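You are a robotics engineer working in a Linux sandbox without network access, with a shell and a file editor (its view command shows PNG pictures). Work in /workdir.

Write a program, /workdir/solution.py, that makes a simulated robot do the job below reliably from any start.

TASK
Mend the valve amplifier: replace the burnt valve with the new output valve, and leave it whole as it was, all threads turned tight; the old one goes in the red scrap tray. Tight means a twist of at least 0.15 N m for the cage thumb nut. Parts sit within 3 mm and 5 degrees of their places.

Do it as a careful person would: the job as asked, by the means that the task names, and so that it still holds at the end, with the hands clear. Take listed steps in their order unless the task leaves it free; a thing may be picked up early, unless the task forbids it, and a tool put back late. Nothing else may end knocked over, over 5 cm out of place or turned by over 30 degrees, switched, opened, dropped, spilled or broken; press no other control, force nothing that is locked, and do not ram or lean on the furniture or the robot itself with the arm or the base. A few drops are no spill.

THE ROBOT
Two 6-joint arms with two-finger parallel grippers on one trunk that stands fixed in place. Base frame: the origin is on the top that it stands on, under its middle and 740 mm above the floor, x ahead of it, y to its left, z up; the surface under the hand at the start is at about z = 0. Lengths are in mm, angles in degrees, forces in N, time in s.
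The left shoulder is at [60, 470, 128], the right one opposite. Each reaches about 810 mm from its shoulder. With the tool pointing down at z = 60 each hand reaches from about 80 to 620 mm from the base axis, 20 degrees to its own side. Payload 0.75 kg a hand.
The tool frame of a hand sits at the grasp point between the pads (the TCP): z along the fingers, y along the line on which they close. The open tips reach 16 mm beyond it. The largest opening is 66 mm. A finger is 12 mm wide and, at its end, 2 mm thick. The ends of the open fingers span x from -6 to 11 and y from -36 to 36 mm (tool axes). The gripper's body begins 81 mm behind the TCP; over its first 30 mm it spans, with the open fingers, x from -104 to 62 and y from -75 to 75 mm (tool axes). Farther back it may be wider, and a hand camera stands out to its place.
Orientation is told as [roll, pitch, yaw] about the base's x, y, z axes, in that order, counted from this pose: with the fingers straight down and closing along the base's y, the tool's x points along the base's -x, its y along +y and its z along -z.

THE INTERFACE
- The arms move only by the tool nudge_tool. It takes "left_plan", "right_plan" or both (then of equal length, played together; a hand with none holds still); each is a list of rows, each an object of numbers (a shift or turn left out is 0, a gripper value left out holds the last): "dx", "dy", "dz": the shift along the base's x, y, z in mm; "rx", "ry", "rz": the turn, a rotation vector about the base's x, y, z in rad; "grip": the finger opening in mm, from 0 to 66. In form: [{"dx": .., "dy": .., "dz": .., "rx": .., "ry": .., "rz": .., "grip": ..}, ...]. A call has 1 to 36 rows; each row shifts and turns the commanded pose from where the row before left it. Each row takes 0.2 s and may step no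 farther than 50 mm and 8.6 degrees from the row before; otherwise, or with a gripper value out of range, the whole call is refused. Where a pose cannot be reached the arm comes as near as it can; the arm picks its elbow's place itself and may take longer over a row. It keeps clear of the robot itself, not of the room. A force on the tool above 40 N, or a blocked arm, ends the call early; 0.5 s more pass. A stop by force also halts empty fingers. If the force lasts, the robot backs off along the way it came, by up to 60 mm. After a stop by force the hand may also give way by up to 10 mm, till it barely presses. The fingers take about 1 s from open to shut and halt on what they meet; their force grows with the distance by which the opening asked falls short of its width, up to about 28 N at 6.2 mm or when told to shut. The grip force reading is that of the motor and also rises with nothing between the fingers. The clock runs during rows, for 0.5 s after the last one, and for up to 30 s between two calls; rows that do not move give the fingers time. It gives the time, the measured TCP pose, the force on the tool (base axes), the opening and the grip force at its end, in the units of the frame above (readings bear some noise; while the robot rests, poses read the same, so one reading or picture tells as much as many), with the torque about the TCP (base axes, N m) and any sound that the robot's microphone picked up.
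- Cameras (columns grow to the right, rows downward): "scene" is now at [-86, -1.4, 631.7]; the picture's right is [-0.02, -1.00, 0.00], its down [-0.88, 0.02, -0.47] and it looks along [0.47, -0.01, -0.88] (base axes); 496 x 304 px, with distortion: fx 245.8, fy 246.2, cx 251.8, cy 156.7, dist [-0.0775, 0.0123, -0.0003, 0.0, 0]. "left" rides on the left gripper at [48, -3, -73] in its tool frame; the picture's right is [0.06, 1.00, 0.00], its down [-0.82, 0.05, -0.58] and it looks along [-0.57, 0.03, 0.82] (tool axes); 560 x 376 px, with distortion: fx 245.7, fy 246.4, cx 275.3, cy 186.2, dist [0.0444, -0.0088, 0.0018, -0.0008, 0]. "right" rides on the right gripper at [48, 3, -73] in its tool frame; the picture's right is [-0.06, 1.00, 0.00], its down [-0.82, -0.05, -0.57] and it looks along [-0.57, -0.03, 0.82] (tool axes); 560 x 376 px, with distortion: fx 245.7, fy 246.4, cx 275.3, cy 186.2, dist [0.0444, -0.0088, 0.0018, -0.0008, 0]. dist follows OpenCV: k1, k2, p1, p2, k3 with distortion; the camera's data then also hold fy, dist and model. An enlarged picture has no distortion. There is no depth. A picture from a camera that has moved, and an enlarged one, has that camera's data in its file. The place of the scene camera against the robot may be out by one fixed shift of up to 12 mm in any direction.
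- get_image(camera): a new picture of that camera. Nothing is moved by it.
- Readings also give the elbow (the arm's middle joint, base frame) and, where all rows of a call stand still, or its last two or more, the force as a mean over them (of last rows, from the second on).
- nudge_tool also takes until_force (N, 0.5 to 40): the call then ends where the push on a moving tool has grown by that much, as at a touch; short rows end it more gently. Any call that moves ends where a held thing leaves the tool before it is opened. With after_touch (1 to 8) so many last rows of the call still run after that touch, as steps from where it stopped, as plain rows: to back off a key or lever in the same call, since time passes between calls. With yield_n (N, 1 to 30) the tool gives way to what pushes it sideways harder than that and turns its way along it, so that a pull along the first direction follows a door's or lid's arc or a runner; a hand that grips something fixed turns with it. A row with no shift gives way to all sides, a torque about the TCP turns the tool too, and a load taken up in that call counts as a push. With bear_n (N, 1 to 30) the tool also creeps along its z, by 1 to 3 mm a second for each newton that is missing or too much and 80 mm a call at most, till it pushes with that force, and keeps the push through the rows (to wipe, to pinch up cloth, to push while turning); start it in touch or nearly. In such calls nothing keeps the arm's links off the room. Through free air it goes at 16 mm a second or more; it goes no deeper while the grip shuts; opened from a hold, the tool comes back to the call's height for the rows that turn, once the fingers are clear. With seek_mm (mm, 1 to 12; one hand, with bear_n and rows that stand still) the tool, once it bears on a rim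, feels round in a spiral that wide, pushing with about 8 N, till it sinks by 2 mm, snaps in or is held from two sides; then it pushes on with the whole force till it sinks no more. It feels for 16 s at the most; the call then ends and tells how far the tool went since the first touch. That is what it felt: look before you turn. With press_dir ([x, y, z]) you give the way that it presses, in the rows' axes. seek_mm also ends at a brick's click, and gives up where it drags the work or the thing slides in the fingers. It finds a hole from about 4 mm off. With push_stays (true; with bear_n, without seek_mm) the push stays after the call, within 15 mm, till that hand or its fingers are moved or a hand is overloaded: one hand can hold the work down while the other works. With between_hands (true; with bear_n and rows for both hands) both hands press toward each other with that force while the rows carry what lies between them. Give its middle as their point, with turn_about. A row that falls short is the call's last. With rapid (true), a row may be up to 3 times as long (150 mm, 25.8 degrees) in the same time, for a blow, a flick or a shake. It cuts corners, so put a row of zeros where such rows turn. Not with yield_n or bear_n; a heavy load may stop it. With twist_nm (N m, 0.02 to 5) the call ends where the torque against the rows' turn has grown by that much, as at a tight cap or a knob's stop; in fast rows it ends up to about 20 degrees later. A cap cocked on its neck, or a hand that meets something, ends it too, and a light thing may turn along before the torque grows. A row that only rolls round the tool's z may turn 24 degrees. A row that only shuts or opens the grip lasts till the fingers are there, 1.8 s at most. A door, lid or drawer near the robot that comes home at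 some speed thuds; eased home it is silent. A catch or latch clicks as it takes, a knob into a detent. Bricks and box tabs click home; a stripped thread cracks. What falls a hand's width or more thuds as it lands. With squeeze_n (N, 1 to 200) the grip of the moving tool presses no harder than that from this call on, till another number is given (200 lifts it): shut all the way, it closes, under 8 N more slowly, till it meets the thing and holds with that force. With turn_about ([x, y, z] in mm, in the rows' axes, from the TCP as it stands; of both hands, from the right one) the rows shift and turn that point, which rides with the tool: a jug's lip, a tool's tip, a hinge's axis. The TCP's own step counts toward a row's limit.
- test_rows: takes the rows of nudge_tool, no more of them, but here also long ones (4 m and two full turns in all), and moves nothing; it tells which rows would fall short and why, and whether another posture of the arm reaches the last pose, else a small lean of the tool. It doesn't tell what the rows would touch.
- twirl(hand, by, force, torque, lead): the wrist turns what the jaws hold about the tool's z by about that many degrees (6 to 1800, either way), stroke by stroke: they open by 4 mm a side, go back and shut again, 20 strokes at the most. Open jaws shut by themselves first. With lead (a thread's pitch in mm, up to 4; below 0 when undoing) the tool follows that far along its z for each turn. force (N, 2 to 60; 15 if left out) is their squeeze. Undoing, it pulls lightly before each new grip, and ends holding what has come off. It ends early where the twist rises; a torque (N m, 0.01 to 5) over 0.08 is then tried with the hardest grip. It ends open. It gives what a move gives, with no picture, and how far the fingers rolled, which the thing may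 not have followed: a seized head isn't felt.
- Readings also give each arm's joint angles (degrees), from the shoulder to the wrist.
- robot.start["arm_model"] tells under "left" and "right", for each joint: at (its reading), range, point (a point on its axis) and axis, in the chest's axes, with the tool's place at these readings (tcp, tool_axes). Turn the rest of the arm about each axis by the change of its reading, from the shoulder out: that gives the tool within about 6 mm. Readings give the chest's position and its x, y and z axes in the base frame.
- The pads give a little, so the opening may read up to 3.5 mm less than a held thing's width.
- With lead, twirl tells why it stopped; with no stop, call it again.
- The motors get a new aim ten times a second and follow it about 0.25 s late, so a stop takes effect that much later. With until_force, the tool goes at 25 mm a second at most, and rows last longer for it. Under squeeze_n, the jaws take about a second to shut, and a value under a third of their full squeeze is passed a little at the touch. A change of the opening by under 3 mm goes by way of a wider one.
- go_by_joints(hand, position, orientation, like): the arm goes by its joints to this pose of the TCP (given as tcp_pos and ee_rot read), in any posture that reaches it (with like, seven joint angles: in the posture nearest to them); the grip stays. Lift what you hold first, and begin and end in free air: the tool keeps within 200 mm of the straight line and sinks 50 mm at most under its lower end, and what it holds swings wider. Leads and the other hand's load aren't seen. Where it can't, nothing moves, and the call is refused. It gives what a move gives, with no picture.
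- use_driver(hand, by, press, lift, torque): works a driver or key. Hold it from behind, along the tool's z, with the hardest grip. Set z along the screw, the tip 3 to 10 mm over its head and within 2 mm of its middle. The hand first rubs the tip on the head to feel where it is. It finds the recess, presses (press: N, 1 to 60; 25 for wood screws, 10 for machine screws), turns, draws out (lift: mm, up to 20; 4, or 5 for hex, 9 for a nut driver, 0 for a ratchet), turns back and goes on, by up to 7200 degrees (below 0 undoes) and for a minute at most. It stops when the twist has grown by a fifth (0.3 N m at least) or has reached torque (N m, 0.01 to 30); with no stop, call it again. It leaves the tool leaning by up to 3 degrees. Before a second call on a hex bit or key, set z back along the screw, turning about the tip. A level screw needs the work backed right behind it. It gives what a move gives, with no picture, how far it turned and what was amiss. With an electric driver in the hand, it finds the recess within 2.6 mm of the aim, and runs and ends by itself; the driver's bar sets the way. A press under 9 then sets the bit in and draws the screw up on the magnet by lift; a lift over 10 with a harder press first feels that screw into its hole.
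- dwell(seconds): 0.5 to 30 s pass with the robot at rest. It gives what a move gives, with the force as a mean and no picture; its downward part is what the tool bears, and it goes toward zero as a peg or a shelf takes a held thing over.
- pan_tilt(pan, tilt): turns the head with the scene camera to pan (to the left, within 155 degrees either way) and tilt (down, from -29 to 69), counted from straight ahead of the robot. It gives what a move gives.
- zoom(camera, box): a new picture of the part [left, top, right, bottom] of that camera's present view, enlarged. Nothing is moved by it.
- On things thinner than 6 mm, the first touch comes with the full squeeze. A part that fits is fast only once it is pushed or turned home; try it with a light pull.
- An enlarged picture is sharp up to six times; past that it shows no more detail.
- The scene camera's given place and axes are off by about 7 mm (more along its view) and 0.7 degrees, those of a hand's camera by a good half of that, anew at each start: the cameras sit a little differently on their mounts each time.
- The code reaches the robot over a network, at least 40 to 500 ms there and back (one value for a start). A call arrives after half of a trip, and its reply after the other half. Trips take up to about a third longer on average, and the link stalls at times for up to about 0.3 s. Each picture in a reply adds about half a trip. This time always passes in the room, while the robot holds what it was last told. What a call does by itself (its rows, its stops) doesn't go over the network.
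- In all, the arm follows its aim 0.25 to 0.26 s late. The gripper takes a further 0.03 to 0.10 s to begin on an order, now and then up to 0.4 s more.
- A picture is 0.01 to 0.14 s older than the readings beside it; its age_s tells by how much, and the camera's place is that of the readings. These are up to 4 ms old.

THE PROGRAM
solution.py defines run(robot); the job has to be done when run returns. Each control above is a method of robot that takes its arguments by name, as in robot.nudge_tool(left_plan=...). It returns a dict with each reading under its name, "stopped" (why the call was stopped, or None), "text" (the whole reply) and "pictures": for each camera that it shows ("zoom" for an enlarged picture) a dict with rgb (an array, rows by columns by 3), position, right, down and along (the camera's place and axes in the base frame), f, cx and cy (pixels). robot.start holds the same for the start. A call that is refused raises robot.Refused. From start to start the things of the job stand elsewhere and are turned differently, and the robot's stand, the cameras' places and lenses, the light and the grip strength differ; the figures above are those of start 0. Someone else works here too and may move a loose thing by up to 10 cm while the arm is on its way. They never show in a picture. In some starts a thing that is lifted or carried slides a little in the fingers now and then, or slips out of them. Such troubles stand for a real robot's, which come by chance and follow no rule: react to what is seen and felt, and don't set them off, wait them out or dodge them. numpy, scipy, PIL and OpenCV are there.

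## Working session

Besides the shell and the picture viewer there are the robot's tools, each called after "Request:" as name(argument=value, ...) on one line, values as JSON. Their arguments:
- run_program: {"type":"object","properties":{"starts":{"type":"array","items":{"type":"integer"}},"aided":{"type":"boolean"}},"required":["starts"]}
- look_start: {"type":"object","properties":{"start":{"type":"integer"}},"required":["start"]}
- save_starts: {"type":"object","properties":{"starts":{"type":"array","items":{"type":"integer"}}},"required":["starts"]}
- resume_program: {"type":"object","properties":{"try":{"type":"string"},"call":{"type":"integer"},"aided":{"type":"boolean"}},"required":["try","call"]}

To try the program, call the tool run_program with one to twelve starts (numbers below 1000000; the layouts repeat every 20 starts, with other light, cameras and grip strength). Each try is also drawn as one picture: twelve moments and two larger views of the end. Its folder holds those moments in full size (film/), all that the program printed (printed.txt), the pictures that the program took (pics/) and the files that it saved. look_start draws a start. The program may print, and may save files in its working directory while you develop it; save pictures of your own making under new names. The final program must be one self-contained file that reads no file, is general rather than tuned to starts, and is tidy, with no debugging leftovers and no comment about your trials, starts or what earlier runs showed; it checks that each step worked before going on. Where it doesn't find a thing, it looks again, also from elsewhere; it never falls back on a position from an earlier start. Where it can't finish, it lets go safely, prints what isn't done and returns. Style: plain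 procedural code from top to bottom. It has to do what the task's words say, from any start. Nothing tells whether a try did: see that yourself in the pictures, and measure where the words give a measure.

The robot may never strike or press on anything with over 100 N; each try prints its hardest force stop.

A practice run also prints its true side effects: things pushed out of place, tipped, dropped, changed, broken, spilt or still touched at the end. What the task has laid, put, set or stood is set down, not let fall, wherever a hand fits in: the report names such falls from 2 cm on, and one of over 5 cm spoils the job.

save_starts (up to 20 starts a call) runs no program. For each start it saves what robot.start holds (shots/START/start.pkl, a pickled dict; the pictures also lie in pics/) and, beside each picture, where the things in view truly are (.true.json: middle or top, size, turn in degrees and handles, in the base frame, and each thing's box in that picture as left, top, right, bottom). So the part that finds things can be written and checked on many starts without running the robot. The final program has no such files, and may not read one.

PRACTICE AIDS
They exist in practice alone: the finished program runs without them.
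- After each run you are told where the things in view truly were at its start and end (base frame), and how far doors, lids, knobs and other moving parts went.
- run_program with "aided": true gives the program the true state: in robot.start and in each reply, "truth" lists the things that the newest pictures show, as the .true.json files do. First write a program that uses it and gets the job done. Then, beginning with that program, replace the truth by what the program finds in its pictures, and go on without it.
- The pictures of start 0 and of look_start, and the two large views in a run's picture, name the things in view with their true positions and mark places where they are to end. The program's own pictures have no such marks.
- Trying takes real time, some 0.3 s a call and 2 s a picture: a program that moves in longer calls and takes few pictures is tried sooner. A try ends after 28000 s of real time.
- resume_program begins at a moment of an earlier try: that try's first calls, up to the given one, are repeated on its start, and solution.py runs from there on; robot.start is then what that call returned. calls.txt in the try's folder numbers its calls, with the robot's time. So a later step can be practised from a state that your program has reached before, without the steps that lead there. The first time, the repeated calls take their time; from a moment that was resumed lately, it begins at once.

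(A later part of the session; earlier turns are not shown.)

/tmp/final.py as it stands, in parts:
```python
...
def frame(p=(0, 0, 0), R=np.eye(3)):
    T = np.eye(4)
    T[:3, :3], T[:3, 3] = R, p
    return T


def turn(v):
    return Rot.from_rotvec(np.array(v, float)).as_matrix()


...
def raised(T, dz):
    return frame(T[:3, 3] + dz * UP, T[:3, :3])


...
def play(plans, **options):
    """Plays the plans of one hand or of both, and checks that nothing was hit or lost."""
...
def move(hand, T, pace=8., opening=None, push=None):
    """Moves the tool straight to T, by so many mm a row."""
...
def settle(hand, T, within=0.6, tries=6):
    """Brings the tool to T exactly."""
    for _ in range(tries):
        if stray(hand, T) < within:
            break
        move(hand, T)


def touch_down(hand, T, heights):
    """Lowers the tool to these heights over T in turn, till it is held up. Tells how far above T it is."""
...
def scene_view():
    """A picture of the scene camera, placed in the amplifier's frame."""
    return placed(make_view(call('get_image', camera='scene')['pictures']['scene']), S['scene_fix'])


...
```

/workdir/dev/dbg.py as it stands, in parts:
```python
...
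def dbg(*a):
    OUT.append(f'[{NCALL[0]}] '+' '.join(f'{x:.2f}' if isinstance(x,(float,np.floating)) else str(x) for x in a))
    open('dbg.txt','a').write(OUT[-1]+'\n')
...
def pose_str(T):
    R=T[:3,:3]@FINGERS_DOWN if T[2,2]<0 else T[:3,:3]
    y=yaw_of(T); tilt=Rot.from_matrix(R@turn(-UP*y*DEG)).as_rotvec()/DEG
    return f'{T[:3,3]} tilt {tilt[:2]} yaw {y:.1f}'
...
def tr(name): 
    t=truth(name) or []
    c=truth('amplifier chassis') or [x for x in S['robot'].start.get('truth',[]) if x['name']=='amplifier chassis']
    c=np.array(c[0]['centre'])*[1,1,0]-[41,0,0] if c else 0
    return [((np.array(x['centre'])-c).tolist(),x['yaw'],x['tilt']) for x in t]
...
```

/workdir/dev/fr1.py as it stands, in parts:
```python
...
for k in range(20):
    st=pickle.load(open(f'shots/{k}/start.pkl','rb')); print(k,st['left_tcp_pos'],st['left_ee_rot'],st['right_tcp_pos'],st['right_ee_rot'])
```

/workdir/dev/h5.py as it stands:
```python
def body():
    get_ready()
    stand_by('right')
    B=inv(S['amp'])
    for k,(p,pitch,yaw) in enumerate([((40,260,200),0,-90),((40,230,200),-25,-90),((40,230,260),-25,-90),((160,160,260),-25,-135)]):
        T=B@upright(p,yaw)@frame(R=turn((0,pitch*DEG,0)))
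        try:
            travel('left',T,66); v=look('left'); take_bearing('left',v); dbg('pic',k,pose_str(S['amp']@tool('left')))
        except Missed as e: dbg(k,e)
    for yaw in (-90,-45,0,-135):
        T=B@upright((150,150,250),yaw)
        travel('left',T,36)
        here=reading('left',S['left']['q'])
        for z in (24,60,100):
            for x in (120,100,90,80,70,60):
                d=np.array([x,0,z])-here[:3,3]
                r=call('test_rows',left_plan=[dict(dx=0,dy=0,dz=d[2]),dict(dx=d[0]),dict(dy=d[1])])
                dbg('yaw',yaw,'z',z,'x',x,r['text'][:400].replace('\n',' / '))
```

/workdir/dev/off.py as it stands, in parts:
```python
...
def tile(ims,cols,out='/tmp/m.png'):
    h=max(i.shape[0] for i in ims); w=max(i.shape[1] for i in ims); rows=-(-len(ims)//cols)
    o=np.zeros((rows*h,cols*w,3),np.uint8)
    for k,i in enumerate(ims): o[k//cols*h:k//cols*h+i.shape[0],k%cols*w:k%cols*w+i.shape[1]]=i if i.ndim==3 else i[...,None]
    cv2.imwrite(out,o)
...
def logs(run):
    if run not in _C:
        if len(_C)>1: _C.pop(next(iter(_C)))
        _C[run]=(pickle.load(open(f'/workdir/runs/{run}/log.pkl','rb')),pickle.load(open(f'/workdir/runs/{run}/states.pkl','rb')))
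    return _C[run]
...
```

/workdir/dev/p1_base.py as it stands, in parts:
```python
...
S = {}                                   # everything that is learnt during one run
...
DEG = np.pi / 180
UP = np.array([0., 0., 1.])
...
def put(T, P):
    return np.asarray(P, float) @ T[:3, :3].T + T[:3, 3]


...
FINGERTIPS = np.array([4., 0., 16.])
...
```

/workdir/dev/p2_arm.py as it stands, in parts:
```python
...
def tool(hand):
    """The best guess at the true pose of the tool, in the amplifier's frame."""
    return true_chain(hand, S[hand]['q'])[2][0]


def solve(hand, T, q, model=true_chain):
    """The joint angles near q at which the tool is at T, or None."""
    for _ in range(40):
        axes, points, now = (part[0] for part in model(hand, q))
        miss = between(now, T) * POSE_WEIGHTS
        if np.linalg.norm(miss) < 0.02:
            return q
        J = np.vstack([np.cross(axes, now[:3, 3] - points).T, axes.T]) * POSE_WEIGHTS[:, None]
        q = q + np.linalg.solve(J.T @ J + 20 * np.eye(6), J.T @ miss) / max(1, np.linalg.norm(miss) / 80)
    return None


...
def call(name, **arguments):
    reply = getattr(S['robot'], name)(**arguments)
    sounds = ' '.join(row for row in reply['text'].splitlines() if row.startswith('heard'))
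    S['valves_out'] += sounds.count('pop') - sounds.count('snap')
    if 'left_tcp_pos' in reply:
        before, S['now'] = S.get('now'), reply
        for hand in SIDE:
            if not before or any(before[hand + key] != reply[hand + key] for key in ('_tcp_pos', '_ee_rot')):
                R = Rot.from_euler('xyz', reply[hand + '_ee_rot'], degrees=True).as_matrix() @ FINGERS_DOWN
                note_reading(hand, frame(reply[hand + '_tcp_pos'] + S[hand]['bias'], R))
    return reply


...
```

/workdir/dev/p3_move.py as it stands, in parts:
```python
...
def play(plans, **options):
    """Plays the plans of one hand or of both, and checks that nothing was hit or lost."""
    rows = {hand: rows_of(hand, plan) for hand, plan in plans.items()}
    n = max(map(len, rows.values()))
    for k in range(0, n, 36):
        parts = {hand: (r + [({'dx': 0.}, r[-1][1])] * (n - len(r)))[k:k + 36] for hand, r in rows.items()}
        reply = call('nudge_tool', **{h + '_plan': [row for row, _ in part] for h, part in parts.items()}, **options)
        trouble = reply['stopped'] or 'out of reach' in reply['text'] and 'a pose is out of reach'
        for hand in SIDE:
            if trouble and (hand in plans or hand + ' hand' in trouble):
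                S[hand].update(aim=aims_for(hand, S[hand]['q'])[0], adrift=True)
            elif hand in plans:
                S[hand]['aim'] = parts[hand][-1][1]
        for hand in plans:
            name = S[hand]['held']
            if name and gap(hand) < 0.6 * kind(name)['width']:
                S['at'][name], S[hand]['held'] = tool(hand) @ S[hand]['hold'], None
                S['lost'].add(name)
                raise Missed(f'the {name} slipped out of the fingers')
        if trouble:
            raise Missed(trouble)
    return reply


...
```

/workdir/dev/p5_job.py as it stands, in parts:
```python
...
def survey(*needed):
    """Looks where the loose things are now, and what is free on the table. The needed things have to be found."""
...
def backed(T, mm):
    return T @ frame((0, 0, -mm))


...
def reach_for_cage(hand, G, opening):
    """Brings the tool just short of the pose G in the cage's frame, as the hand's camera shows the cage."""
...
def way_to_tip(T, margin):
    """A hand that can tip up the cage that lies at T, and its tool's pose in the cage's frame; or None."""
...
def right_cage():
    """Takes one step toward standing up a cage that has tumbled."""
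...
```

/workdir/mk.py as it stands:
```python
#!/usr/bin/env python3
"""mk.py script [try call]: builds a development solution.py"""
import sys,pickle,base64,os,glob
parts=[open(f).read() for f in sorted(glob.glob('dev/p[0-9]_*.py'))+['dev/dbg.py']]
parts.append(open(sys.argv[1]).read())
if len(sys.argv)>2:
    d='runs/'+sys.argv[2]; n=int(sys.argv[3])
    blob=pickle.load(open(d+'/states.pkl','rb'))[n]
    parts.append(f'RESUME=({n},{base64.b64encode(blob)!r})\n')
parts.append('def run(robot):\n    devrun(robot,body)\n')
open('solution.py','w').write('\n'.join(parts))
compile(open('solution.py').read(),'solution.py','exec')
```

```bash
cd /workdir; cat > dev/h12.py <<'E'
def tip_up_cage(hand, G):
    first = reach_for_cage(hand, G, 40)
    dbg('tool',pose_str(first))
    settle(hand, raised(first, 12), 2)
    touch_down(hand, first, (4, 0, -2, -4, -6, -8))
    outward = -S['at']['cage'][:3, 2] * [1, 1, 0]
    start = put(tool(hand), FINGERTIPS)
    for _ in range(25):
        way = put(tool(hand), FINGERTIPS) - start
        drawn, sunk = way @ outward, -way[2]
        if sunk > 38 or drawn > 90:
            break
        slope = min(1.5 * np.arccos(np.clip(1 - (sunk - 1) / 55, 0, 1)), 100 * DEG)
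        tip = start + (drawn + 7 * np.cos(slope)) * outward - (sunk + 6 * np.sin(slope)) * UP
        move(hand, frame(tip - put(first, FINGERTIPS)) @ first, 30, push=15 - min(sunk, 12))
        v=call('get_image',camera=hand); r=S['now']; way=put(tool(hand), FINGERTIPS) - start
        dbg('tipping drawn',way@outward,'sunk',-way[2],'slope',slope/DEG,'F',np.array(r[hand+'_force'])@outward,r[hand+'_force'][2],tr('valve cage'))
    move(hand, backed(tool(hand), 40), 5, push=0)
def body():
    right_cage()
    scene_view(); dbg('tipping end',tr('valve cage'))
E
./mk.py dev/h12.py 041_start409 143
```

```text
(no output)
```

Request:
resume_program(try="041_start409", call=143, aided=true)

```text
start 409: the program ran to its end; ended at 436 s after 28 calls; force stops 0; side effects: none; picture: runs/049_start409/film.png
truly, at the start (base frame, mm): valve cage middle [152.0, 50.0, 104.0], turned -90.0 degrees; output valve middle [152.0, 104.0, 100.0], turned -90.0 degrees; output valve middle [41.0, 115.0, 43.0], turned 72.0 degrees; rectifier valve middle [152.0, -4.0, 100.0], turned -90.0 degrees; cage thumb nut middle [152.0, 172.0, 68.0], turned -90.0 degrees; cage thumb nut middle [152.0, -72.0, 68.0], turned -90.0 degrees; burnt valve middle [152.0, 50.0, 100.0], turned -90.0 degrees; red scrap tray top [245.0, -225.0, 4.0], turned -90.0 degrees; amplifier chassis middle [193.0, 50.0, 62.0], turned -90.0 degrees; leaflet middle [430.0, 23.0, 133.0], turned -86.0 degrees; scrap tray middle [245.0, -225.0, 17.0], turned -90.0 degrees; valve holder middle [135.0, -270.0, 10.0], turned 0.0 degrees
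truly, at the end (base frame, mm): valve cage middle [341.0, 350.0, 27.0], turned -102.0 degrees; output valve middle [152.0, 104.0, 100.0], turned -90.0 degrees; output valve middle [41.0, 115.0, 43.0], turned 72.0 degrees; rectifier valve middle [152.0, -4.0, 100.0], turned -90.0 degrees; cage thumb nut middle [128.0, 230.0, 10.0], turned 90.0 degrees; cage thumb nut middle [65.0, -138.0, 10.0], turned -134.0 degrees; burnt valve middle [152.0, 50.0, 100.0], turned -90.0 degrees; red scrap tray top [245.0, -225.0, 4.0], turned -90.0 degrees; scrap tray middle [245.0, -225.0, 17.0], turned -90.0 degrees; valve holder middle [135.0, -270.0, 10.0], turned 0.0 degrees; amplifier chassis middle [193.0, 50.0, 62.0], turned -90.0 degrees; leaflet middle [430.0, 23.0, 133.0], turned -86.0 degrees
```

```bash
cd /workdir; d=$(ls -d runs/* | tail -1); echo $d; grep "tool\|tipping\|touched\|TROUBLE\|MISSED\|STOPPED" $d/dbg.txt | cut -c1-170
```

```text
runs/049_start409
[146] tool [159.02 307.42  70.79] tilt [-0.83 -5.09] yaw -12.4
[151] touched left -4 [ 0.49  0.23 -1.11  0.11  0.04  0.02] [-3.8, 1.8, 19.1]
[153] tipping drawn 7.65 sunk -0.32 slope 0.00 F -6.99 10.30 [([191.0, 299.0, 34.0], -102.0, 82)]
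[155] tipping drawn 17.26 sunk -0.52 slope 0.00 F -5.32 10.00 [([185.0, 300.0, 41.0], -102.0, 72)]
[157] tipping drawn 29.99 sunk 1.80 slope 0.00 F -3.13 8.40 [([175.0, 303.0, 48.0], -102.0, 58)]
[159] tipping drawn 43.97 sunk 8.49 slope 14.71 F -5.31 0.20 [([189.0, 300.0, 27.0], -102.0, 90)]
[161] tipping drawn 52.14 sunk 14.46 slope 45.37 F -6.44 -0.90 [([189.0, 300.0, 27.0], -102.0, 90)]
[163] tipping drawn 57.01 sunk 19.83 slope 61.43 F -6.48 -0.30 [([189.0, 300.0, 27.0], -102.0, 90)]
[165] tipping drawn 61.17 sunk 26.85 slope 73.33 F -0.53 3.80 [([189.0, 300.0, 27.0], -102.0, 90)]
[167] tipping drawn 63.76 sunk 34.16 slope 86.99 F -1.47 2.90 [([189.0, 300.0, 27.0], -102.0, 90)]
[169] tipping drawn 64.90 sunk 41.29 slope 99.91 F -1.25 3.80 [([189.0, 300.0, 27.0], -102.0, 90)]
[171] tipping end [([189.0, 300.0, 27.0], -102.0, 90)]
```

```bash
cd /workdir; rm -f /tmp/m.png; ls runs/049_start409/pics | grep png | head -20; python3 - <<'E'
import glob,cv2
exec(open('/workdir/dev/off.py').read())
fs=sorted(glob.glob('runs/049_start409/pics/*left.png'))
tile([cv2.imread(f) for f in fs[:6]],3)
E
```

```text
179_zoom.png
181_left.png
190_left.png
192_left.png
194_left.png
196_left.png
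198_left.png
200_left.png
202_left.png
205_left.png
207_left.png
209_scene.png
```

View /tmp/m.png

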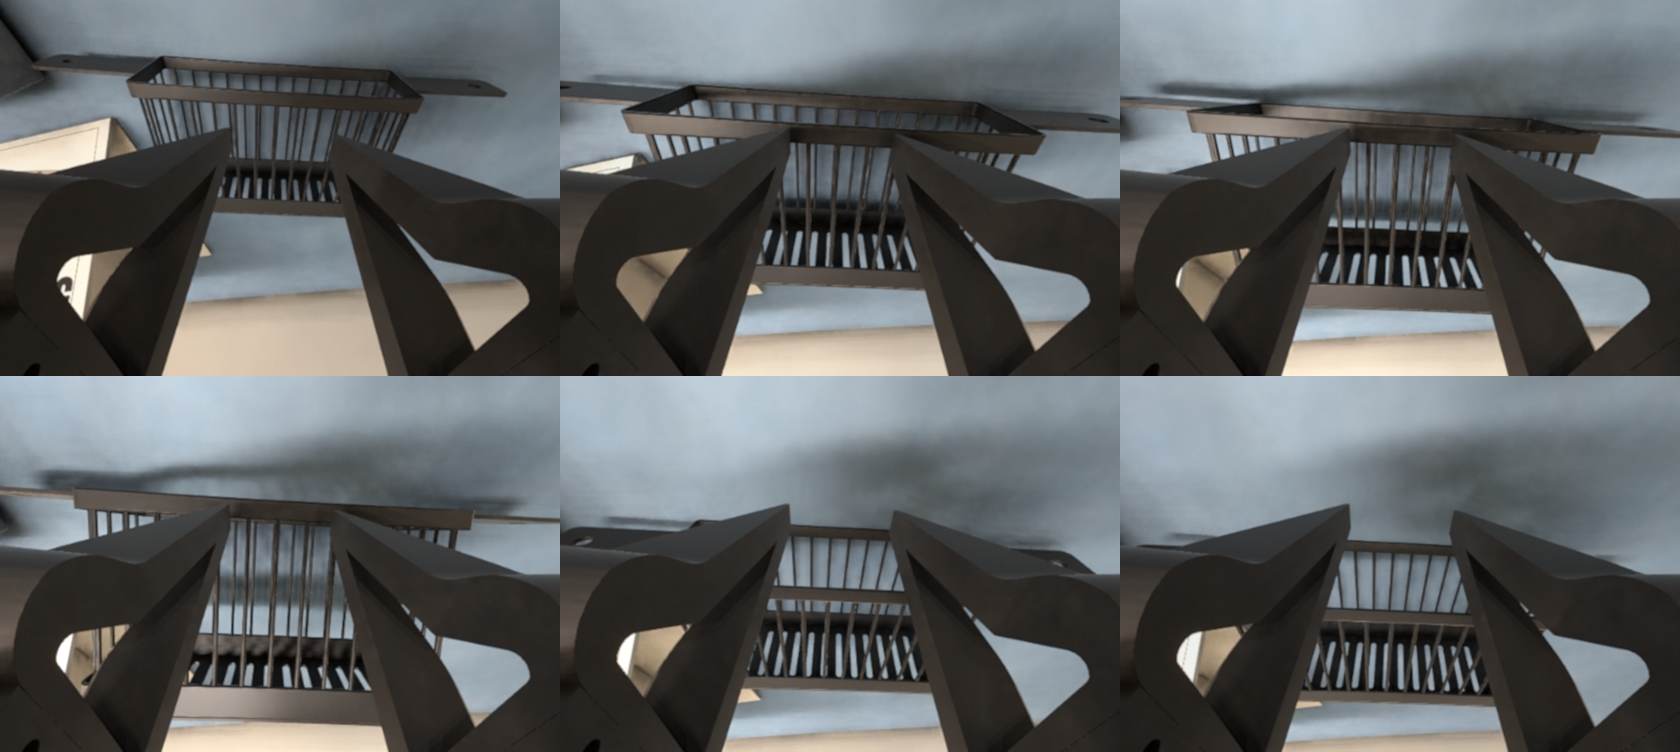

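```bash
cd /workdir; python3 - <<'E'
s=open('dev/h12.py').read()
s=s.replace("""        slope = min(1.5 * np.arccos(np.clip(1 - (sunk - 1) / 55, 0, 1)), 100 * DEG)
        tip = start + (drawn + 7 * np.cos(slope)) * outward - (sunk + 6 * np.sin(slope)) * UP
        move(hand, frame(tip - put(first, FINGERTIPS)) @ first, 30, push=15 - min(sunk, 12))
""","""        tip = start + (drawn + np.interp(sunk, (0, 3, 15), (4, -1, -2))) * outward - (sunk + np.clip(sunk, 0, 2)) * UP
        move(hand, frame(tip - put(first, FINGERTIPS)) @ first, 30, push=np.interp(sunk,(0,8),(15,8)))
""").replace("'slope',slope/DEG,","").replace("range(25)","range(40)")
open('dev/h12.py','w').write(s)
E
./mk.py dev/h12.py 041_start409 143
```

```text
(no output)
```

Request:
resume_program(try="041_start409", call=143, aided=true)

```text
start 409: the program ran to its end; ended at 442 s after 36 calls; force stops 0; side effects: none; picture: runs/050_start409/film.png
truly, at the start (base frame, mm): valve cage middle [152.0, 50.0, 104.0], turned -90.0 degrees; output valve middle [152.0, 104.0, 100.0], turned -90.0 degrees; output valve middle [41.0, 115.0, 43.0], turned 72.0 degrees; rectifier valve middle [152.0, -4.0, 100.0], turned -90.0 degrees; cage thumb nut middle [152.0, 172.0, 68.0], turned -90.0 degrees; cage thumb nut middle [152.0, -72.0, 68.0], turned -90.0 degrees; burnt valve middle [152.0, 50.0, 100.0], turned -90.0 degrees; red scrap tray top [245.0, -225.0, 4.0], turned -90.0 degrees; amplifier chassis middle [193.0, 50.0, 62.0], turned -90.0 degrees; leaflet middle [430.0, 23.0, 133.0], turned -86.0 degrees; scrap tray middle [245.0, -225.0, 17.0], turned -90.0 degrees; valve holder middle [135.0, -270.0, 10.0], turned 0.0 degrees
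truly, at the end (base frame, mm): valve cage middle [342.0, 350.0, 27.0], turned -102.0 degrees; output valve middle [152.0, 104.0, 100.0], turned -90.0 degrees; output valve middle [41.0, 115.0, 43.0], turned 72.0 degrees; rectifier valve middle [152.0, -4.0, 100.0], turned -90.0 degrees; cage thumb nut middle [128.0, 230.0, 10.0], turned 90.0 degrees; cage thumb nut middle [65.0, -138.0, 10.0], turned -134.0 degrees; burnt valve middle [152.0, 50.0, 100.0], turned -90.0 degrees; red scrap tray top [245.0, -225.0, 4.0], turned -90.0 degrees; scrap tray middle [245.0, -225.0, 17.0], turned -90.0 degrees; valve holder middle [135.0, -270.0, 10.0], turned 0.0 degrees; amplifier chassis middle [193.0, 50.0, 62.0], turned -90.0 degrees; leaflet middle [430.0, 23.0, 133.0], turned -86.0 degrees
```

```bash
cd /workdir; d=$(ls -d runs/* | tail -1); echo $d; grep "tool\|tipping\|touched\|TROUBLE\|MISSED\|STOPPED" $d/dbg.txt | cut -c1-170
```

```text
runs/050_start409
[146] tool [159.02 307.46  70.77] tilt [-0.86 -5.1 ] yaw -12.4
[151] touched left -4 [-0.02  0.75 -1.13  0.29  0.06  0.04] [-1.8, 2.5, 17.8]
[153] tipping drawn 5.79 sunk -0.11 F -6.26 7.90 [([193.0, 299.0, 32.0], -102.0, 84)]
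[155] tipping drawn 11.96 sunk -0.62 F -6.00 11.00 [([189.0, 299.0, 37.0], -102.0, 78)]
[157] tipping drawn 17.95 sunk -0.42 F -5.02 9.50 [([185.0, 300.0, 41.0], -102.0, 71)]
[159] tipping drawn 25.07 sunk 0.28 F -3.70 8.50 [([179.0, 302.0, 45.0], -102.0, 64)]
[161] tipping drawn 33.00 sunk 2.49 F -2.25 10.10 [([173.0, 303.0, 49.0], -102.0, 56)]
[163] tipping drawn 38.86 sunk 5.87 F 0.69 8.90 [([167.0, 305.0, 52.0], -102.0, 48)]
[165] tipping drawn 42.53 sunk 10.37 F -2.67 1.30 [([190.0, 300.0, 27.0], -102.0, 90)]
[167] tipping drawn 45.74 sunk 14.96 F -4.84 -0.30 [([190.0, 300.0, 27.0], -102.0, 90)]
[169] tipping drawn 49.29 sunk 21.38 F -0.48 2.80 [([190.0, 300.0, 27.0], -102.0, 90)]
[171] tipping drawn 51.38 sunk 25.98 F -3.50 1.90 [([190.0, 300.0, 27.0], -102.0, 90)]
[173] tipping drawn 53.89 sunk 31.90 F -0.97 3.60 [([190.0, 300.0, 27.0], -102.0, 90)]
[175] tipping drawn 56.05 sunk 36.00 F -3.56 2.10 [([190.0, 300.0, 27.0], -102.0, 90)]
[177] tipping drawn 58.37 sunk 41.82 F -1.85 3.30 [([190.0, 300.0, 27.0], -102.0, 90)]
[179] tipping end [([190.0, 300.0, 27.0], -102.0, 90)]
```

```bash
cd /workdir; cat > dev/h12.py <<'E'
def tip_try(hand, G, d, inward, down, late):
    G=frame((0,0,d))@G
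    first = reach_for_cage(hand, G, 40)
    dbg('tool',pose_str(first),d,inward,down,late)
    settle(hand, raised(first, 12), 2)
    touch_down(hand, first, (4, 0, -2, -4, -6, -8))
    outward = -S['at']['cage'][:3, 2] * [1, 1, 0]
    start = put(tool(hand), FINGERTIPS); was=0
    for _ in range(40):
        way = put(tool(hand), FINGERTIPS) - start
        drawn, sunk = way @ outward, -way[2]
        if sunk > 38 or drawn > 90:
            break
        tip = start + (drawn + np.interp(sunk, (0, 2, 5), (4, 0, -inward))) * outward - (sunk + np.clip(sunk, 0, down)) * UP
        move(hand, frame(tip - put(first, FINGERTIPS)) @ first, 30, push=np.interp(sunk,(0,5),(16,late)))
        if sunk>-0.2: call('zoom',camera=hand,box=[170,70,390,218])
        v=call('get_image',camera=hand); r=S['now']; way=put(tool(hand), FINGERTIPS) - start
        t=tr('valve cage')
        dbg('tipping drawn',way@outward,'sunk',-way[2],'F',np.array(r[hand+'_force'])@outward,r[hand+'_force'][2],t)
        if t and (t[0][2]>88 and was<80 and sunk>1 or t[0][2]<3): break
        was=t[0][2] if t else was
    move(hand, backed(tool(hand), 40), 5, push=0)
def body():
    for par in ((0,5,0,10),(0,3,0,14),(6,5,0,10)):
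        T = S['at']['cage'] = S['at']['cage'] @ frame(R=turn(UP * np.pi * (S['at']['cage'][2, 0] > 0)))
        way = way_to_tip(T, 0)
        if not way: break
        tip_try(*way,*par)
        survey('cage'); dbg('tipping end',tr('valve cage'))
E
./mk.py dev/h12.py 041_start409 143
```

```text
(no output)
```

Request:
resume_program(try="041_start409", call=143, aided=true)

```text
start 409: the program ran to its end; ended at 489 s after 74 calls; force stops 0; side effects: none; picture: runs/051_start409/film.png
truly, at the start (base frame, mm): valve cage middle [152.0, 50.0, 104.0], turned -90.0 degrees; output valve middle [152.0, 104.0, 100.0], turned -90.0 degrees; output valve middle [41.0, 115.0, 43.0], turned 72.0 degrees; rectifier valve middle [152.0, -4.0, 100.0], turned -90.0 degrees; cage thumb nut middle [152.0, 172.0, 68.0], turned -90.0 degrees; cage thumb nut middle [152.0, -72.0, 68.0], turned -90.0 degrees; burnt valve middle [152.0, 50.0, 100.0], turned -90.0 degrees; red scrap tray top [245.0, -225.0, 4.0], turned -90.0 degrees; amplifier chassis middle [193.0, 50.0, 62.0], turned -90.0 degrees; leaflet middle [430.0, 23.0, 133.0], turned -86.0 degrees; scrap tray middle [245.0, -225.0, 17.0], turned -90.0 degrees; valve holder middle [135.0, -270.0, 10.0], turned 0.0 degrees
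truly, at the end (base frame, mm): valve cage middle [341.0, 349.0, 27.0], turned -104.0 degrees; output valve middle [152.0, 104.0, 100.0], turned -90.0 degrees; output valve middle [41.0, 115.0, 43.0], turned 72.0 degrees; rectifier valve middle [152.0, -4.0, 100.0], turned -90.0 degrees; cage thumb nut middle [128.0, 230.0, 10.0], turned 90.0 degrees; cage thumb nut middle [65.0, -138.0, 10.0], turned -134.0 degrees; burnt valve middle [152.0, 50.0, 100.0], turned -90.0 degrees; red scrap tray top [245.0, -225.0, 4.0], turned -90.0 degrees; scrap tray middle [245.0, -225.0, 17.0], turned -90.0 degrees; valve holder middle [135.0, -270.0, 10.0], turned 0.0 degrees; amplifier chassis middle [193.0, 50.0, 62.0], turned -90.0 degrees; leaflet middle [430.0, 23.0, 133.0], turned -86.0 degrees
```

```bash
cd /workdir; d=$(ls -d runs/* | tail -1); echo $d; grep "tool\|tipping\|touched\|TROUBLE\|MISSED\|STOPPED" $d/dbg.txt | cut -c1-170
```

```text
runs/051_start409
[146] tool [159.08 307.52  70.8 ] tilt [-0.83 -5.07] yaw -12.4 0 5 0 10
[151] touched left -4 [-0.    0.59 -1.12  0.2   0.03  0.33] [-1.2, 2.1, 16.7]
[154] tipping drawn 5.88 sunk -0.10 F -7.68 7.30 [([192.0, 299.0, 32.0], -102.0, 84)]
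[157] tipping drawn 11.28 sunk -0.72 F -5.61 11.30 [([189.0, 299.0, 36.0], -102.0, 78)]
[159] tipping drawn 17.31 sunk -0.73 F -5.21 9.80 [([185.0, 300.0, 41.0], -103.0, 72)]
[161] tipping drawn 24.86 sunk 0.38 F -3.59 10.20 [([179.0, 302.0, 45.0], -103.0, 64)]
[164] tipping drawn 33.14 sunk 2.69 F -2.92 8.10 [([172.0, 303.0, 50.0], -102.0, 55)]
[167] tipping drawn 37.64 sunk 4.38 F -2.29 7.50 [([168.0, 304.0, 51.0], -102.0, 50)]
[170] tipping drawn 38.47 sunk 4.88 F -0.94 7.70 [([167.0, 304.0, 52.0], -102.0, 49)]
[173] tipping drawn 38.65 sunk 6.89 F 5.59 6.00 [([167.0, 305.0, 53.0], -102.0, 45)]
[176] tipping drawn 38.97 sunk 9.98 F -1.47 2.10 [([193.0, 299.0, 27.0], -102.0, 90)]
[184] tipping end [([193.0, 299.0, 27.0], -102.0, 90)]
[187] tool [156.73 308.12  70.59] tilt [-0.77 -5.08] yaw -12.1 0 3 0 14
[192] touched left -4 [ 0.66 -0.09 -1.25  0.2   0.24  0.46] [-5.2, 4.0, 18.7]
[195] tipping drawn 6.11 sunk -0.00 F -7.05 9.10 [([190.0, 299.0, 32.0], -102.0, 84)]
[198] tipping drawn 12.90 sunk -0.61 F -6.36 9.80 [([186.0, 300.0, 37.0], -102.0, 77)]
[200] tipping drawn 20.23 sunk -0.11 F -4.82 11.20 [([181.0, 302.0, 42.0], -102.0, 69)]
[203] tipping drawn 29.88 sunk 2.20 F -1.68 10.20 [([173.0, 303.0, 48.0], -102.0, 59)]
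[206] tipping drawn 37.76 sunk 5.32 F -0.41 9.00 [([165.0, 305.0, 52.0], -102.0, 49)]
[209] tipping drawn 43.28 sunk 12.29 F -6.19 -0.10 [([189.0, 299.0, 27.0], -104.0, 90)]
[217] tipping end [([189.0, 299.0, 27.0], -104.0, 90)]
```

```bash
cd /workdir; rm -f /tmp/m.png; python3 - <<'E'
exec(open('/workdir/dev/off.py').read())
L=logs('051_start409')[0]
ims=[]
for k,(n,a,r) in enumerate(L):
    if n=='zoom' and a['camera']=='left' and 143+k+1<178:
        im=r['pictures']['zoom']['rgb'][:,:,::-1].astype(np.float32)
        im=(255*(im/255)**0.55).astype(np.uint8).copy(); cv2.putText(im,str(144+k),(5,20),0,.7,(0,255,255),2); ims.append(im)
tile(ims,3)
for k,(n,a,r) in enumerate(L[:34]):
    if n=='nudge_tool' and k>6: print(144+k,r['left_tcp_pos'],r['left_ee_rot'],r['left_finger_gap'],r['left_force'],{x:round(sum(w.get(x,0) for w in a['left_plan']),1) for x in('dx','dy','dz')},r['stopped'],[l for l in r['text'].split('\n') if 'heard' in l])
E
```

```text
151 [309.8, 358.2, 70.8] [-0.7, -3.8, -14.3] 39.8 [-1.2, 2.1, 16.7] {'dx': -0.0, 'dy': 0.0, 'dz': -2.0} None []
152 [304.1, 359.4, 70.9] [-0.5, -3.5, -14.0] 40.2 [7.1, -3.5, 7.3] {'dx': -11.8, 'dy': 3.8, 'dz': -0.0} None []
155 [298.8, 360.6, 71.5] [-0.6, -3.6, -13.8] 40.2 [5.3, -2.0, 11.3] {'dx': -5.2, 'dy': 0.8, 'dz': 0.2} None []
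158 [293.0, 362.1, 71.5] [-0.5, -3.4, -13.9] 40.2 [5.0, -1.5, 9.8] {'dx': -5.4, 'dy': 1.6, 'dz': 0.6} None []
160 [285.7, 363.7, 70.4] [-0.5, -3.1, -14.0] 39.8 [3.5, -0.8, 10.2] {'dx': -5.5, 'dy': 1.2, 'dz': 0.0} None []
162 [277.7, 365.2, 68.1] [-0.4, -2.5, -14.0] 39.8 [2.9, -0.4, 8.1] {'dx': -6.4, 'dy': 1.4, 'dz': -0.8} None []
165 [273.3, 366.2, 66.4] [-0.3, -2.5, -14.0] 39.8 [2.3, -0.2, 7.5] {'dx': -2.4, 'dy': 0.2, 'dz': -0.8} None []
168 [272.5, 366.5, 65.9] [-0.4, -2.6, -14.0] 40.0 [0.7, -1.2, 7.7] {'dx': 0.3, 'dy': 1.8, 'dz': -0.6} None []
171 [272.4, 366.5, 63.9] [-0.3, -2.3, -14.2] 39.8 [-5.5, 1.0, 6.0] {'dx': 4.3, 'dy': -2.1, 'dz': -0.1} None []
174 [272.2, 367.4, 60.8] [-0.5, -2.6, -13.9] 39.8 [1.2, -1.4, 2.1] {'dx': -4.3, 'dy': 2.1, 'dz': -3.8} None []
177 [268.0, 368.7, 101.5] [-0.7, -2.6, -14.1] 39.8 [0.5, 0.9, -4.4] {'dx': 0.2, 'dy': -4.1, 'dz': 48.1} None []
```

View /tmp/m.png

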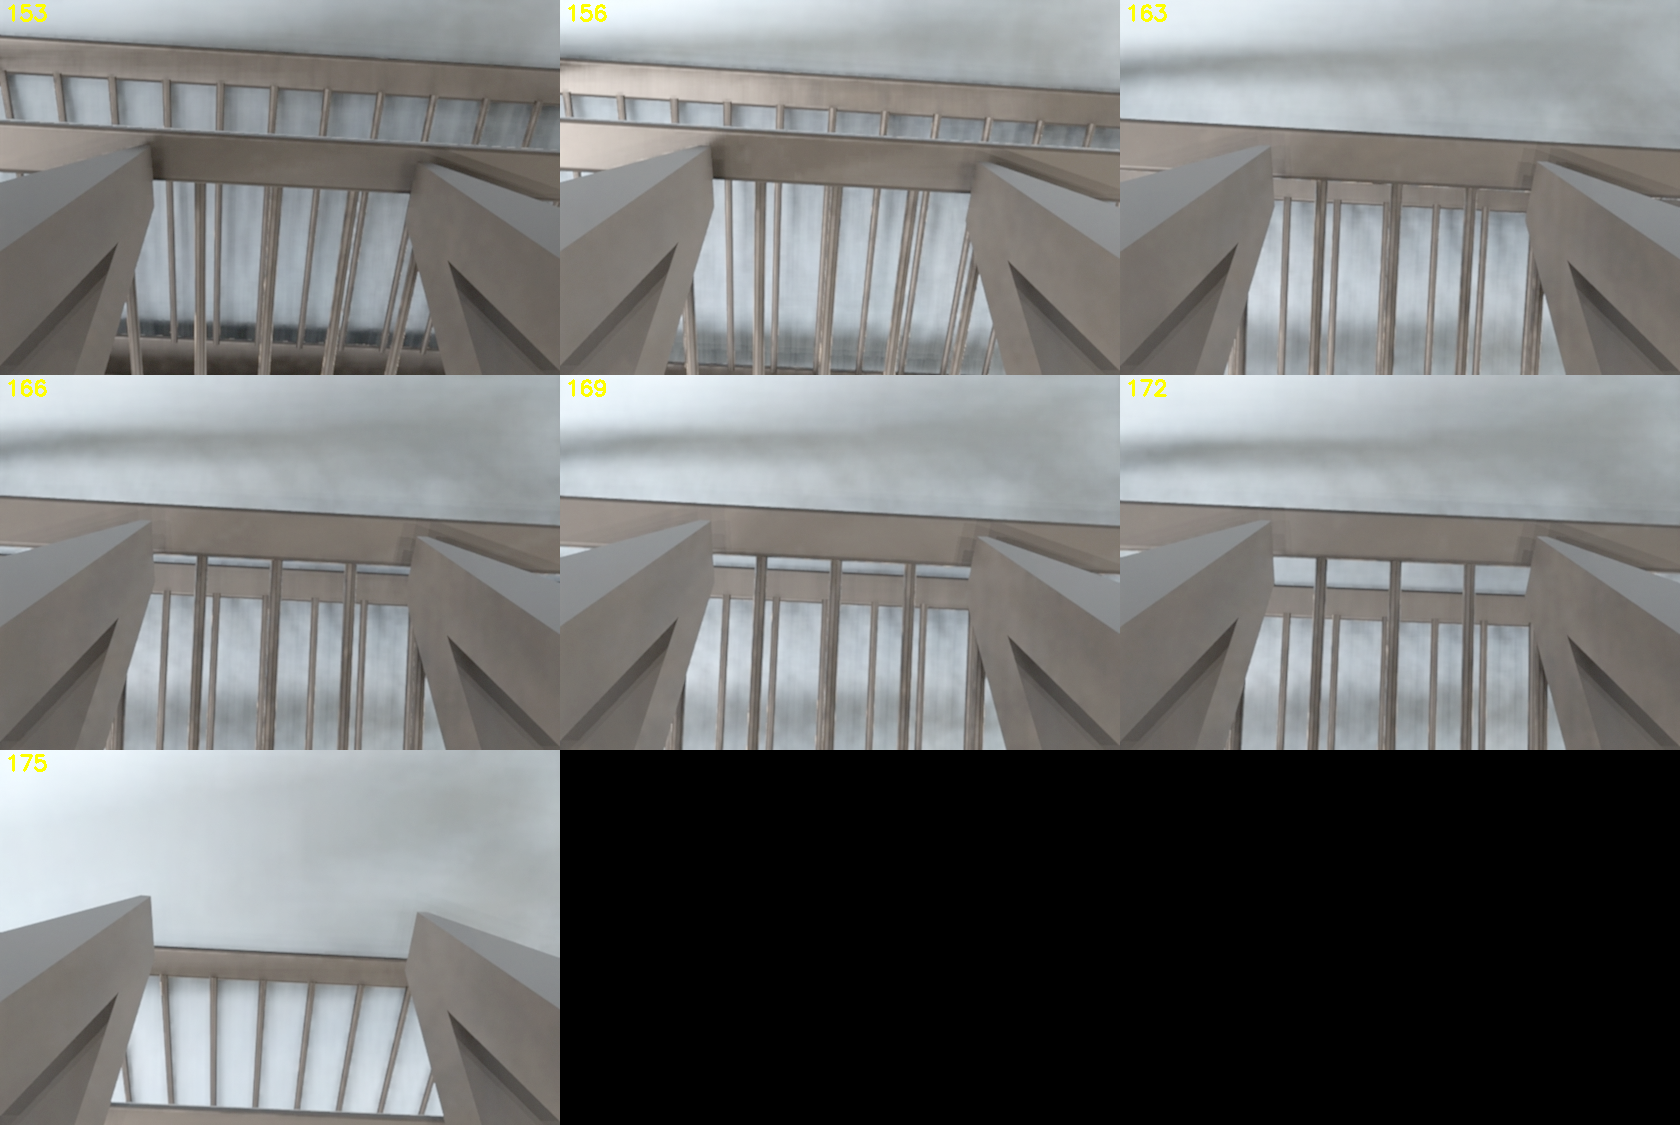

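```bash
cd /workdir; cat > dev/h12.py <<'E'
def tip_try(hand, G, inward, n):
    first = reach_for_cage(hand, G, 40)
    dbg('tool',pose_str(first),inward,n)
    settle(hand, raised(first, 12), 2)
    touch_down(hand, first, (4, 0, -2, -4, -6, -8))
    outward = -S['at']['cage'][:3, 2] * [1, 1, 0]
    start = put(tool(hand), FINGERTIPS)
    def log():
        v=call('get_image',camera=hand); r=S['now']; way=put(tool(hand), FINGERTIPS) - start
        t=tr('valve cage')
        dbg('tipping drawn',way@outward,'sunk',-way[2],'F',np.array(r[hand+'_force'])@outward,r[hand+'_force'][2],t)
    for _ in range(14):
        way = put(tool(hand), FINGERTIPS) - start
        drawn, sunk = way @ outward, -way[2]
        if sunk > 1.2:
            break
        tip = start + (drawn + 3.5) * outward - sunk * UP
        move(hand, frame(tip - put(first, FINGERTIPS)) @ first, 30, push=16)
        log()
    for _ in range(n):
        q = S[hand]['q']; step = solve(hand, frame((-38*UP-inward*outward)/n) @ tool(hand), q) - q
        m=14//n
        play({hand: [(S[hand]['aim'] + step * k / m, None) for k in range(1, m + 1)]})
        log()
    move(hand, backed(tool(hand), 40), 5, push=0)
def body():
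    for par in ((6,7),(20,7),(6,1)):
        T = S['at']['cage'] = S['at']['cage'] @ frame(R=turn(UP * np.pi * (S['at']['cage'][2, 0] > 0)))
        way = way_to_tip(T, -10)
        if not way: break
        tip_try(*way,*par)
        S['lost'].add('cage'); survey('cage'); dbg('tipping end',pose_str(S['at']['cage']),tr('valve cage'))
E
./mk.py dev/h12.py 041_start409 143
```

```text
(no output)
```

Request:
resume_program(try="041_start409", call=143, aided=true)

```text
start 409: the program ran to its end; ended at 432 s after 24 calls; force stops 1, the hardest at 50 N; side effects: none; picture: runs/052_start409/film.png
truly, at the start (base frame, mm): valve cage middle [152.0, 50.0, 104.0], turned -90.0 degrees; output valve middle [152.0, 104.0, 100.0], turned -90.0 degrees; output valve middle [41.0, 115.0, 43.0], turned 72.0 degrees; rectifier valve middle [152.0, -4.0, 100.0], turned -90.0 degrees; cage thumb nut middle [152.0, 172.0, 68.0], turned -90.0 degrees; cage thumb nut middle [152.0, -72.0, 68.0], turned -90.0 degrees; burnt valve middle [152.0, 50.0, 100.0], turned -90.0 degrees; red scrap tray top [245.0, -225.0, 4.0], turned -90.0 degrees; amplifier chassis middle [193.0, 50.0, 62.0], turned -90.0 degrees; leaflet middle [430.0, 23.0, 133.0], turned -86.0 degrees; scrap tray middle [245.0, -225.0, 17.0], turned -90.0 degrees; valve holder middle [135.0, -270.0, 10.0], turned 0.0 degrees
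truly, at the end (base frame, mm): valve cage middle [343.0, 349.0, 27.0], turned -102.0 degrees; output valve middle [152.0, 104.0, 100.0], turned -90.0 degrees; output valve middle [41.0, 115.0, 43.0], turned 72.0 degrees; rectifier valve middle [152.0, -4.0, 100.0], turned -90.0 degrees; cage thumb nut middle [128.0, 230.0, 10.0], turned 90.0 degrees; cage thumb nut middle [65.0, -138.0, 10.0], turned -134.0 degrees; burnt valve middle [152.0, 50.0, 100.0], turned -90.0 degrees; red scrap tray top [245.0, -225.0, 4.0], turned -90.0 degrees; scrap tray middle [245.0, -225.0, 17.0], turned -90.0 degrees; valve holder middle [135.0, -270.0, 10.0], turned 0.0 degrees; amplifier chassis middle [193.0, 50.0, 62.0], turned -90.0 degrees; leaflet middle [430.0, 23.0, 133.0], turned -86.0 degrees
MISSED stopped in row 2 (left hand): the force on the tool passed its limit at 50 N (the readings are from after the stop); the commanded pose is now the measured one
```

```bash
cd /workdir; d=$(ls -d runs/* | tail -1); echo $d; grep "tool\|tipping\|touched\|TROUBLE\|MISSED\|STOPPED" $d/dbg.txt | cut -c1-170
```

```text
runs/052_start409
[146] tool [159.1  307.41  70.91] tilt [-0.82 -5.07] yaw -12.4 6 7
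[152] touched left -6 [-0.28  1.09 -0.9   0.31  0.   -0.06] [-4.5, 2.8, 26.4]
[154] tipping drawn 4.61 sunk -0.41 F -6.94 10.90 [([193.0, 298.0, 31.0], -102.0, 85)]
[156] tipping drawn 8.90 sunk -0.62 F -7.32 11.50 [([191.0, 299.0, 34.0], -102.0, 81)]
[158] tipping drawn 12.55 sunk -0.93 F -6.17 11.00 [([189.0, 299.0, 37.0], -102.0, 77)]
[160] tipping drawn 17.55 sunk -0.84 F -4.82 11.30 [([185.0, 300.0, 40.0], -103.0, 72)]
[162] tipping drawn 23.60 sunk -0.23 F -3.51 11.70 [([181.0, 301.0, 44.0], -103.0, 66)]
[164] tipping drawn 32.26 sunk 2.17 F -1.62 10.90 [([173.0, 303.0, 49.0], -102.0, 56)]
[166] tipping drawn 30.42 sunk 1.75 F 2.99 29.20 [([175.0, 302.0, 48.0], -102.0, 58)]
[167]    >> nudge_tool stopped in row 2 (left hand): the force on the tool passed its limit at 50 N (the readings are from after the stop); the commanded pose is now the 
[167] MISSED stopped in row 2 (left hand): the force on the tool passed its limit at 50 N (the readings are from after the stop); the commanded pose is now the measured o
```

```bash
cd /workdir; cat > dev/h12.py <<'E'
def tip_try(hand, G, lo, hi, most):
    first = reach_for_cage(hand, G, 40)
    dbg('tool',pose_str(first),lo,hi,most)
    settle(hand, raised(first, 12), 2)
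    touch_down(hand, first, (4, 0, -2, -4, -6))
    outward = -S['at']['cage'][:3, 2] * [1, 1, 0]
    start = put(tool(hand), FINGERTIPS)
    def log():
        v=call('get_image',camera=hand); r=S['now']; way=put(tool(hand), FINGERTIPS) - start
        t=tr('valve cage')
        dbg('tipping drawn',way@outward,'sunk',-way[2],'F',np.array(r[hand+'_force'])@outward,r[hand+'_force'][2],'slope',round(slope/DEG),t)
    for k in range(50):
        if start[2] - put(tool(hand), FINGERTIPS)[2] > 36:
            break
        slope = np.interp(S['now'][hand + '_force'][2], (lo, hi, hi+10), (most, 0, -60)) * DEG
        q = S[hand]['q']
        step = solve(hand, frame(2.5 * (np.cos(slope) * outward - np.sin(slope) * UP)) @ tool(hand), q) - q
        play({hand: [(S[hand]['aim'] + step, None)]})
        if k%2 or start[2] - put(tool(hand), FINGERTIPS)[2]>3: log()
    move(hand, backed(tool(hand), 40), 5, push=0)
def body():
    for par in ((4,18,105),(8,20,120)):
        T = S['at']['cage'] = S['at']['cage'] @ frame(R=turn(UP * np.pi * (S['at']['cage'][2, 0] > 0)))
        way = way_to_tip(T, -10)
        if not way: break
        tip_try(*way,*par)
        S['lost'].add('cage'); survey('cage'); dbg('tipping end',pose_str(S['at']['cage']),tr('valve cage'))
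E
./mk.py dev/h12.py 041_start409 143
```

```text
(no output)
```

Request:
resume_program(try="041_start409", call=143, aided=true)

```text
start 409: the program ran to its end; ended at 533 s after 132 calls; force stops 0; side effects: none; picture: runs/053_start409/film.png
truly, at the start (base frame, mm): valve cage middle [152.0, 50.0, 104.0], turned -90.0 degrees; output valve middle [152.0, 104.0, 100.0], turned -90.0 degrees; output valve middle [41.0, 115.0, 43.0], turned 72.0 degrees; rectifier valve middle [152.0, -4.0, 100.0], turned -90.0 degrees; cage thumb nut middle [152.0, 172.0, 68.0], turned -90.0 degrees; cage thumb nut middle [152.0, -72.0, 68.0], turned -90.0 degrees; burnt valve middle [152.0, 50.0, 100.0], turned -90.0 degrees; red scrap tray top [245.0, -225.0, 4.0], turned -90.0 degrees; amplifier chassis middle [193.0, 50.0, 62.0], turned -90.0 degrees; leaflet middle [430.0, 23.0, 133.0], turned -86.0 degrees; scrap tray middle [245.0, -225.0, 17.0], turned -90.0 degrees; valve holder middle [135.0, -270.0, 10.0], turned 0.0 degrees
truly, at the end (base frame, mm): valve cage middle [344.0, 349.0, 27.0], turned -103.0 degrees; output valve middle [152.0, 104.0, 100.0], turned -90.0 degrees; output valve middle [41.0, 115.0, 43.0], turned 72.0 degrees; rectifier valve middle [152.0, -4.0, 100.0], turned -90.0 degrees; cage thumb nut middle [128.0, 230.0, 10.0], turned 90.0 degrees; cage thumb nut middle [65.0, -138.0, 10.0], turned -134.0 degrees; burnt valve middle [152.0, 50.0, 100.0], turned -90.0 degrees; red scrap tray top [245.0, -225.0, 4.0], turned -90.0 degrees; scrap tray middle [245.0, -225.0, 17.0], turned -90.0 degrees; valve holder middle [135.0, -270.0, 10.0], turned 0.0 degrees; amplifier chassis middle [193.0, 50.0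, 62.0], turned -90.0 degrees; leaflet middle [430.0, 23.0, 133.0], turned -86.0 degrees
```

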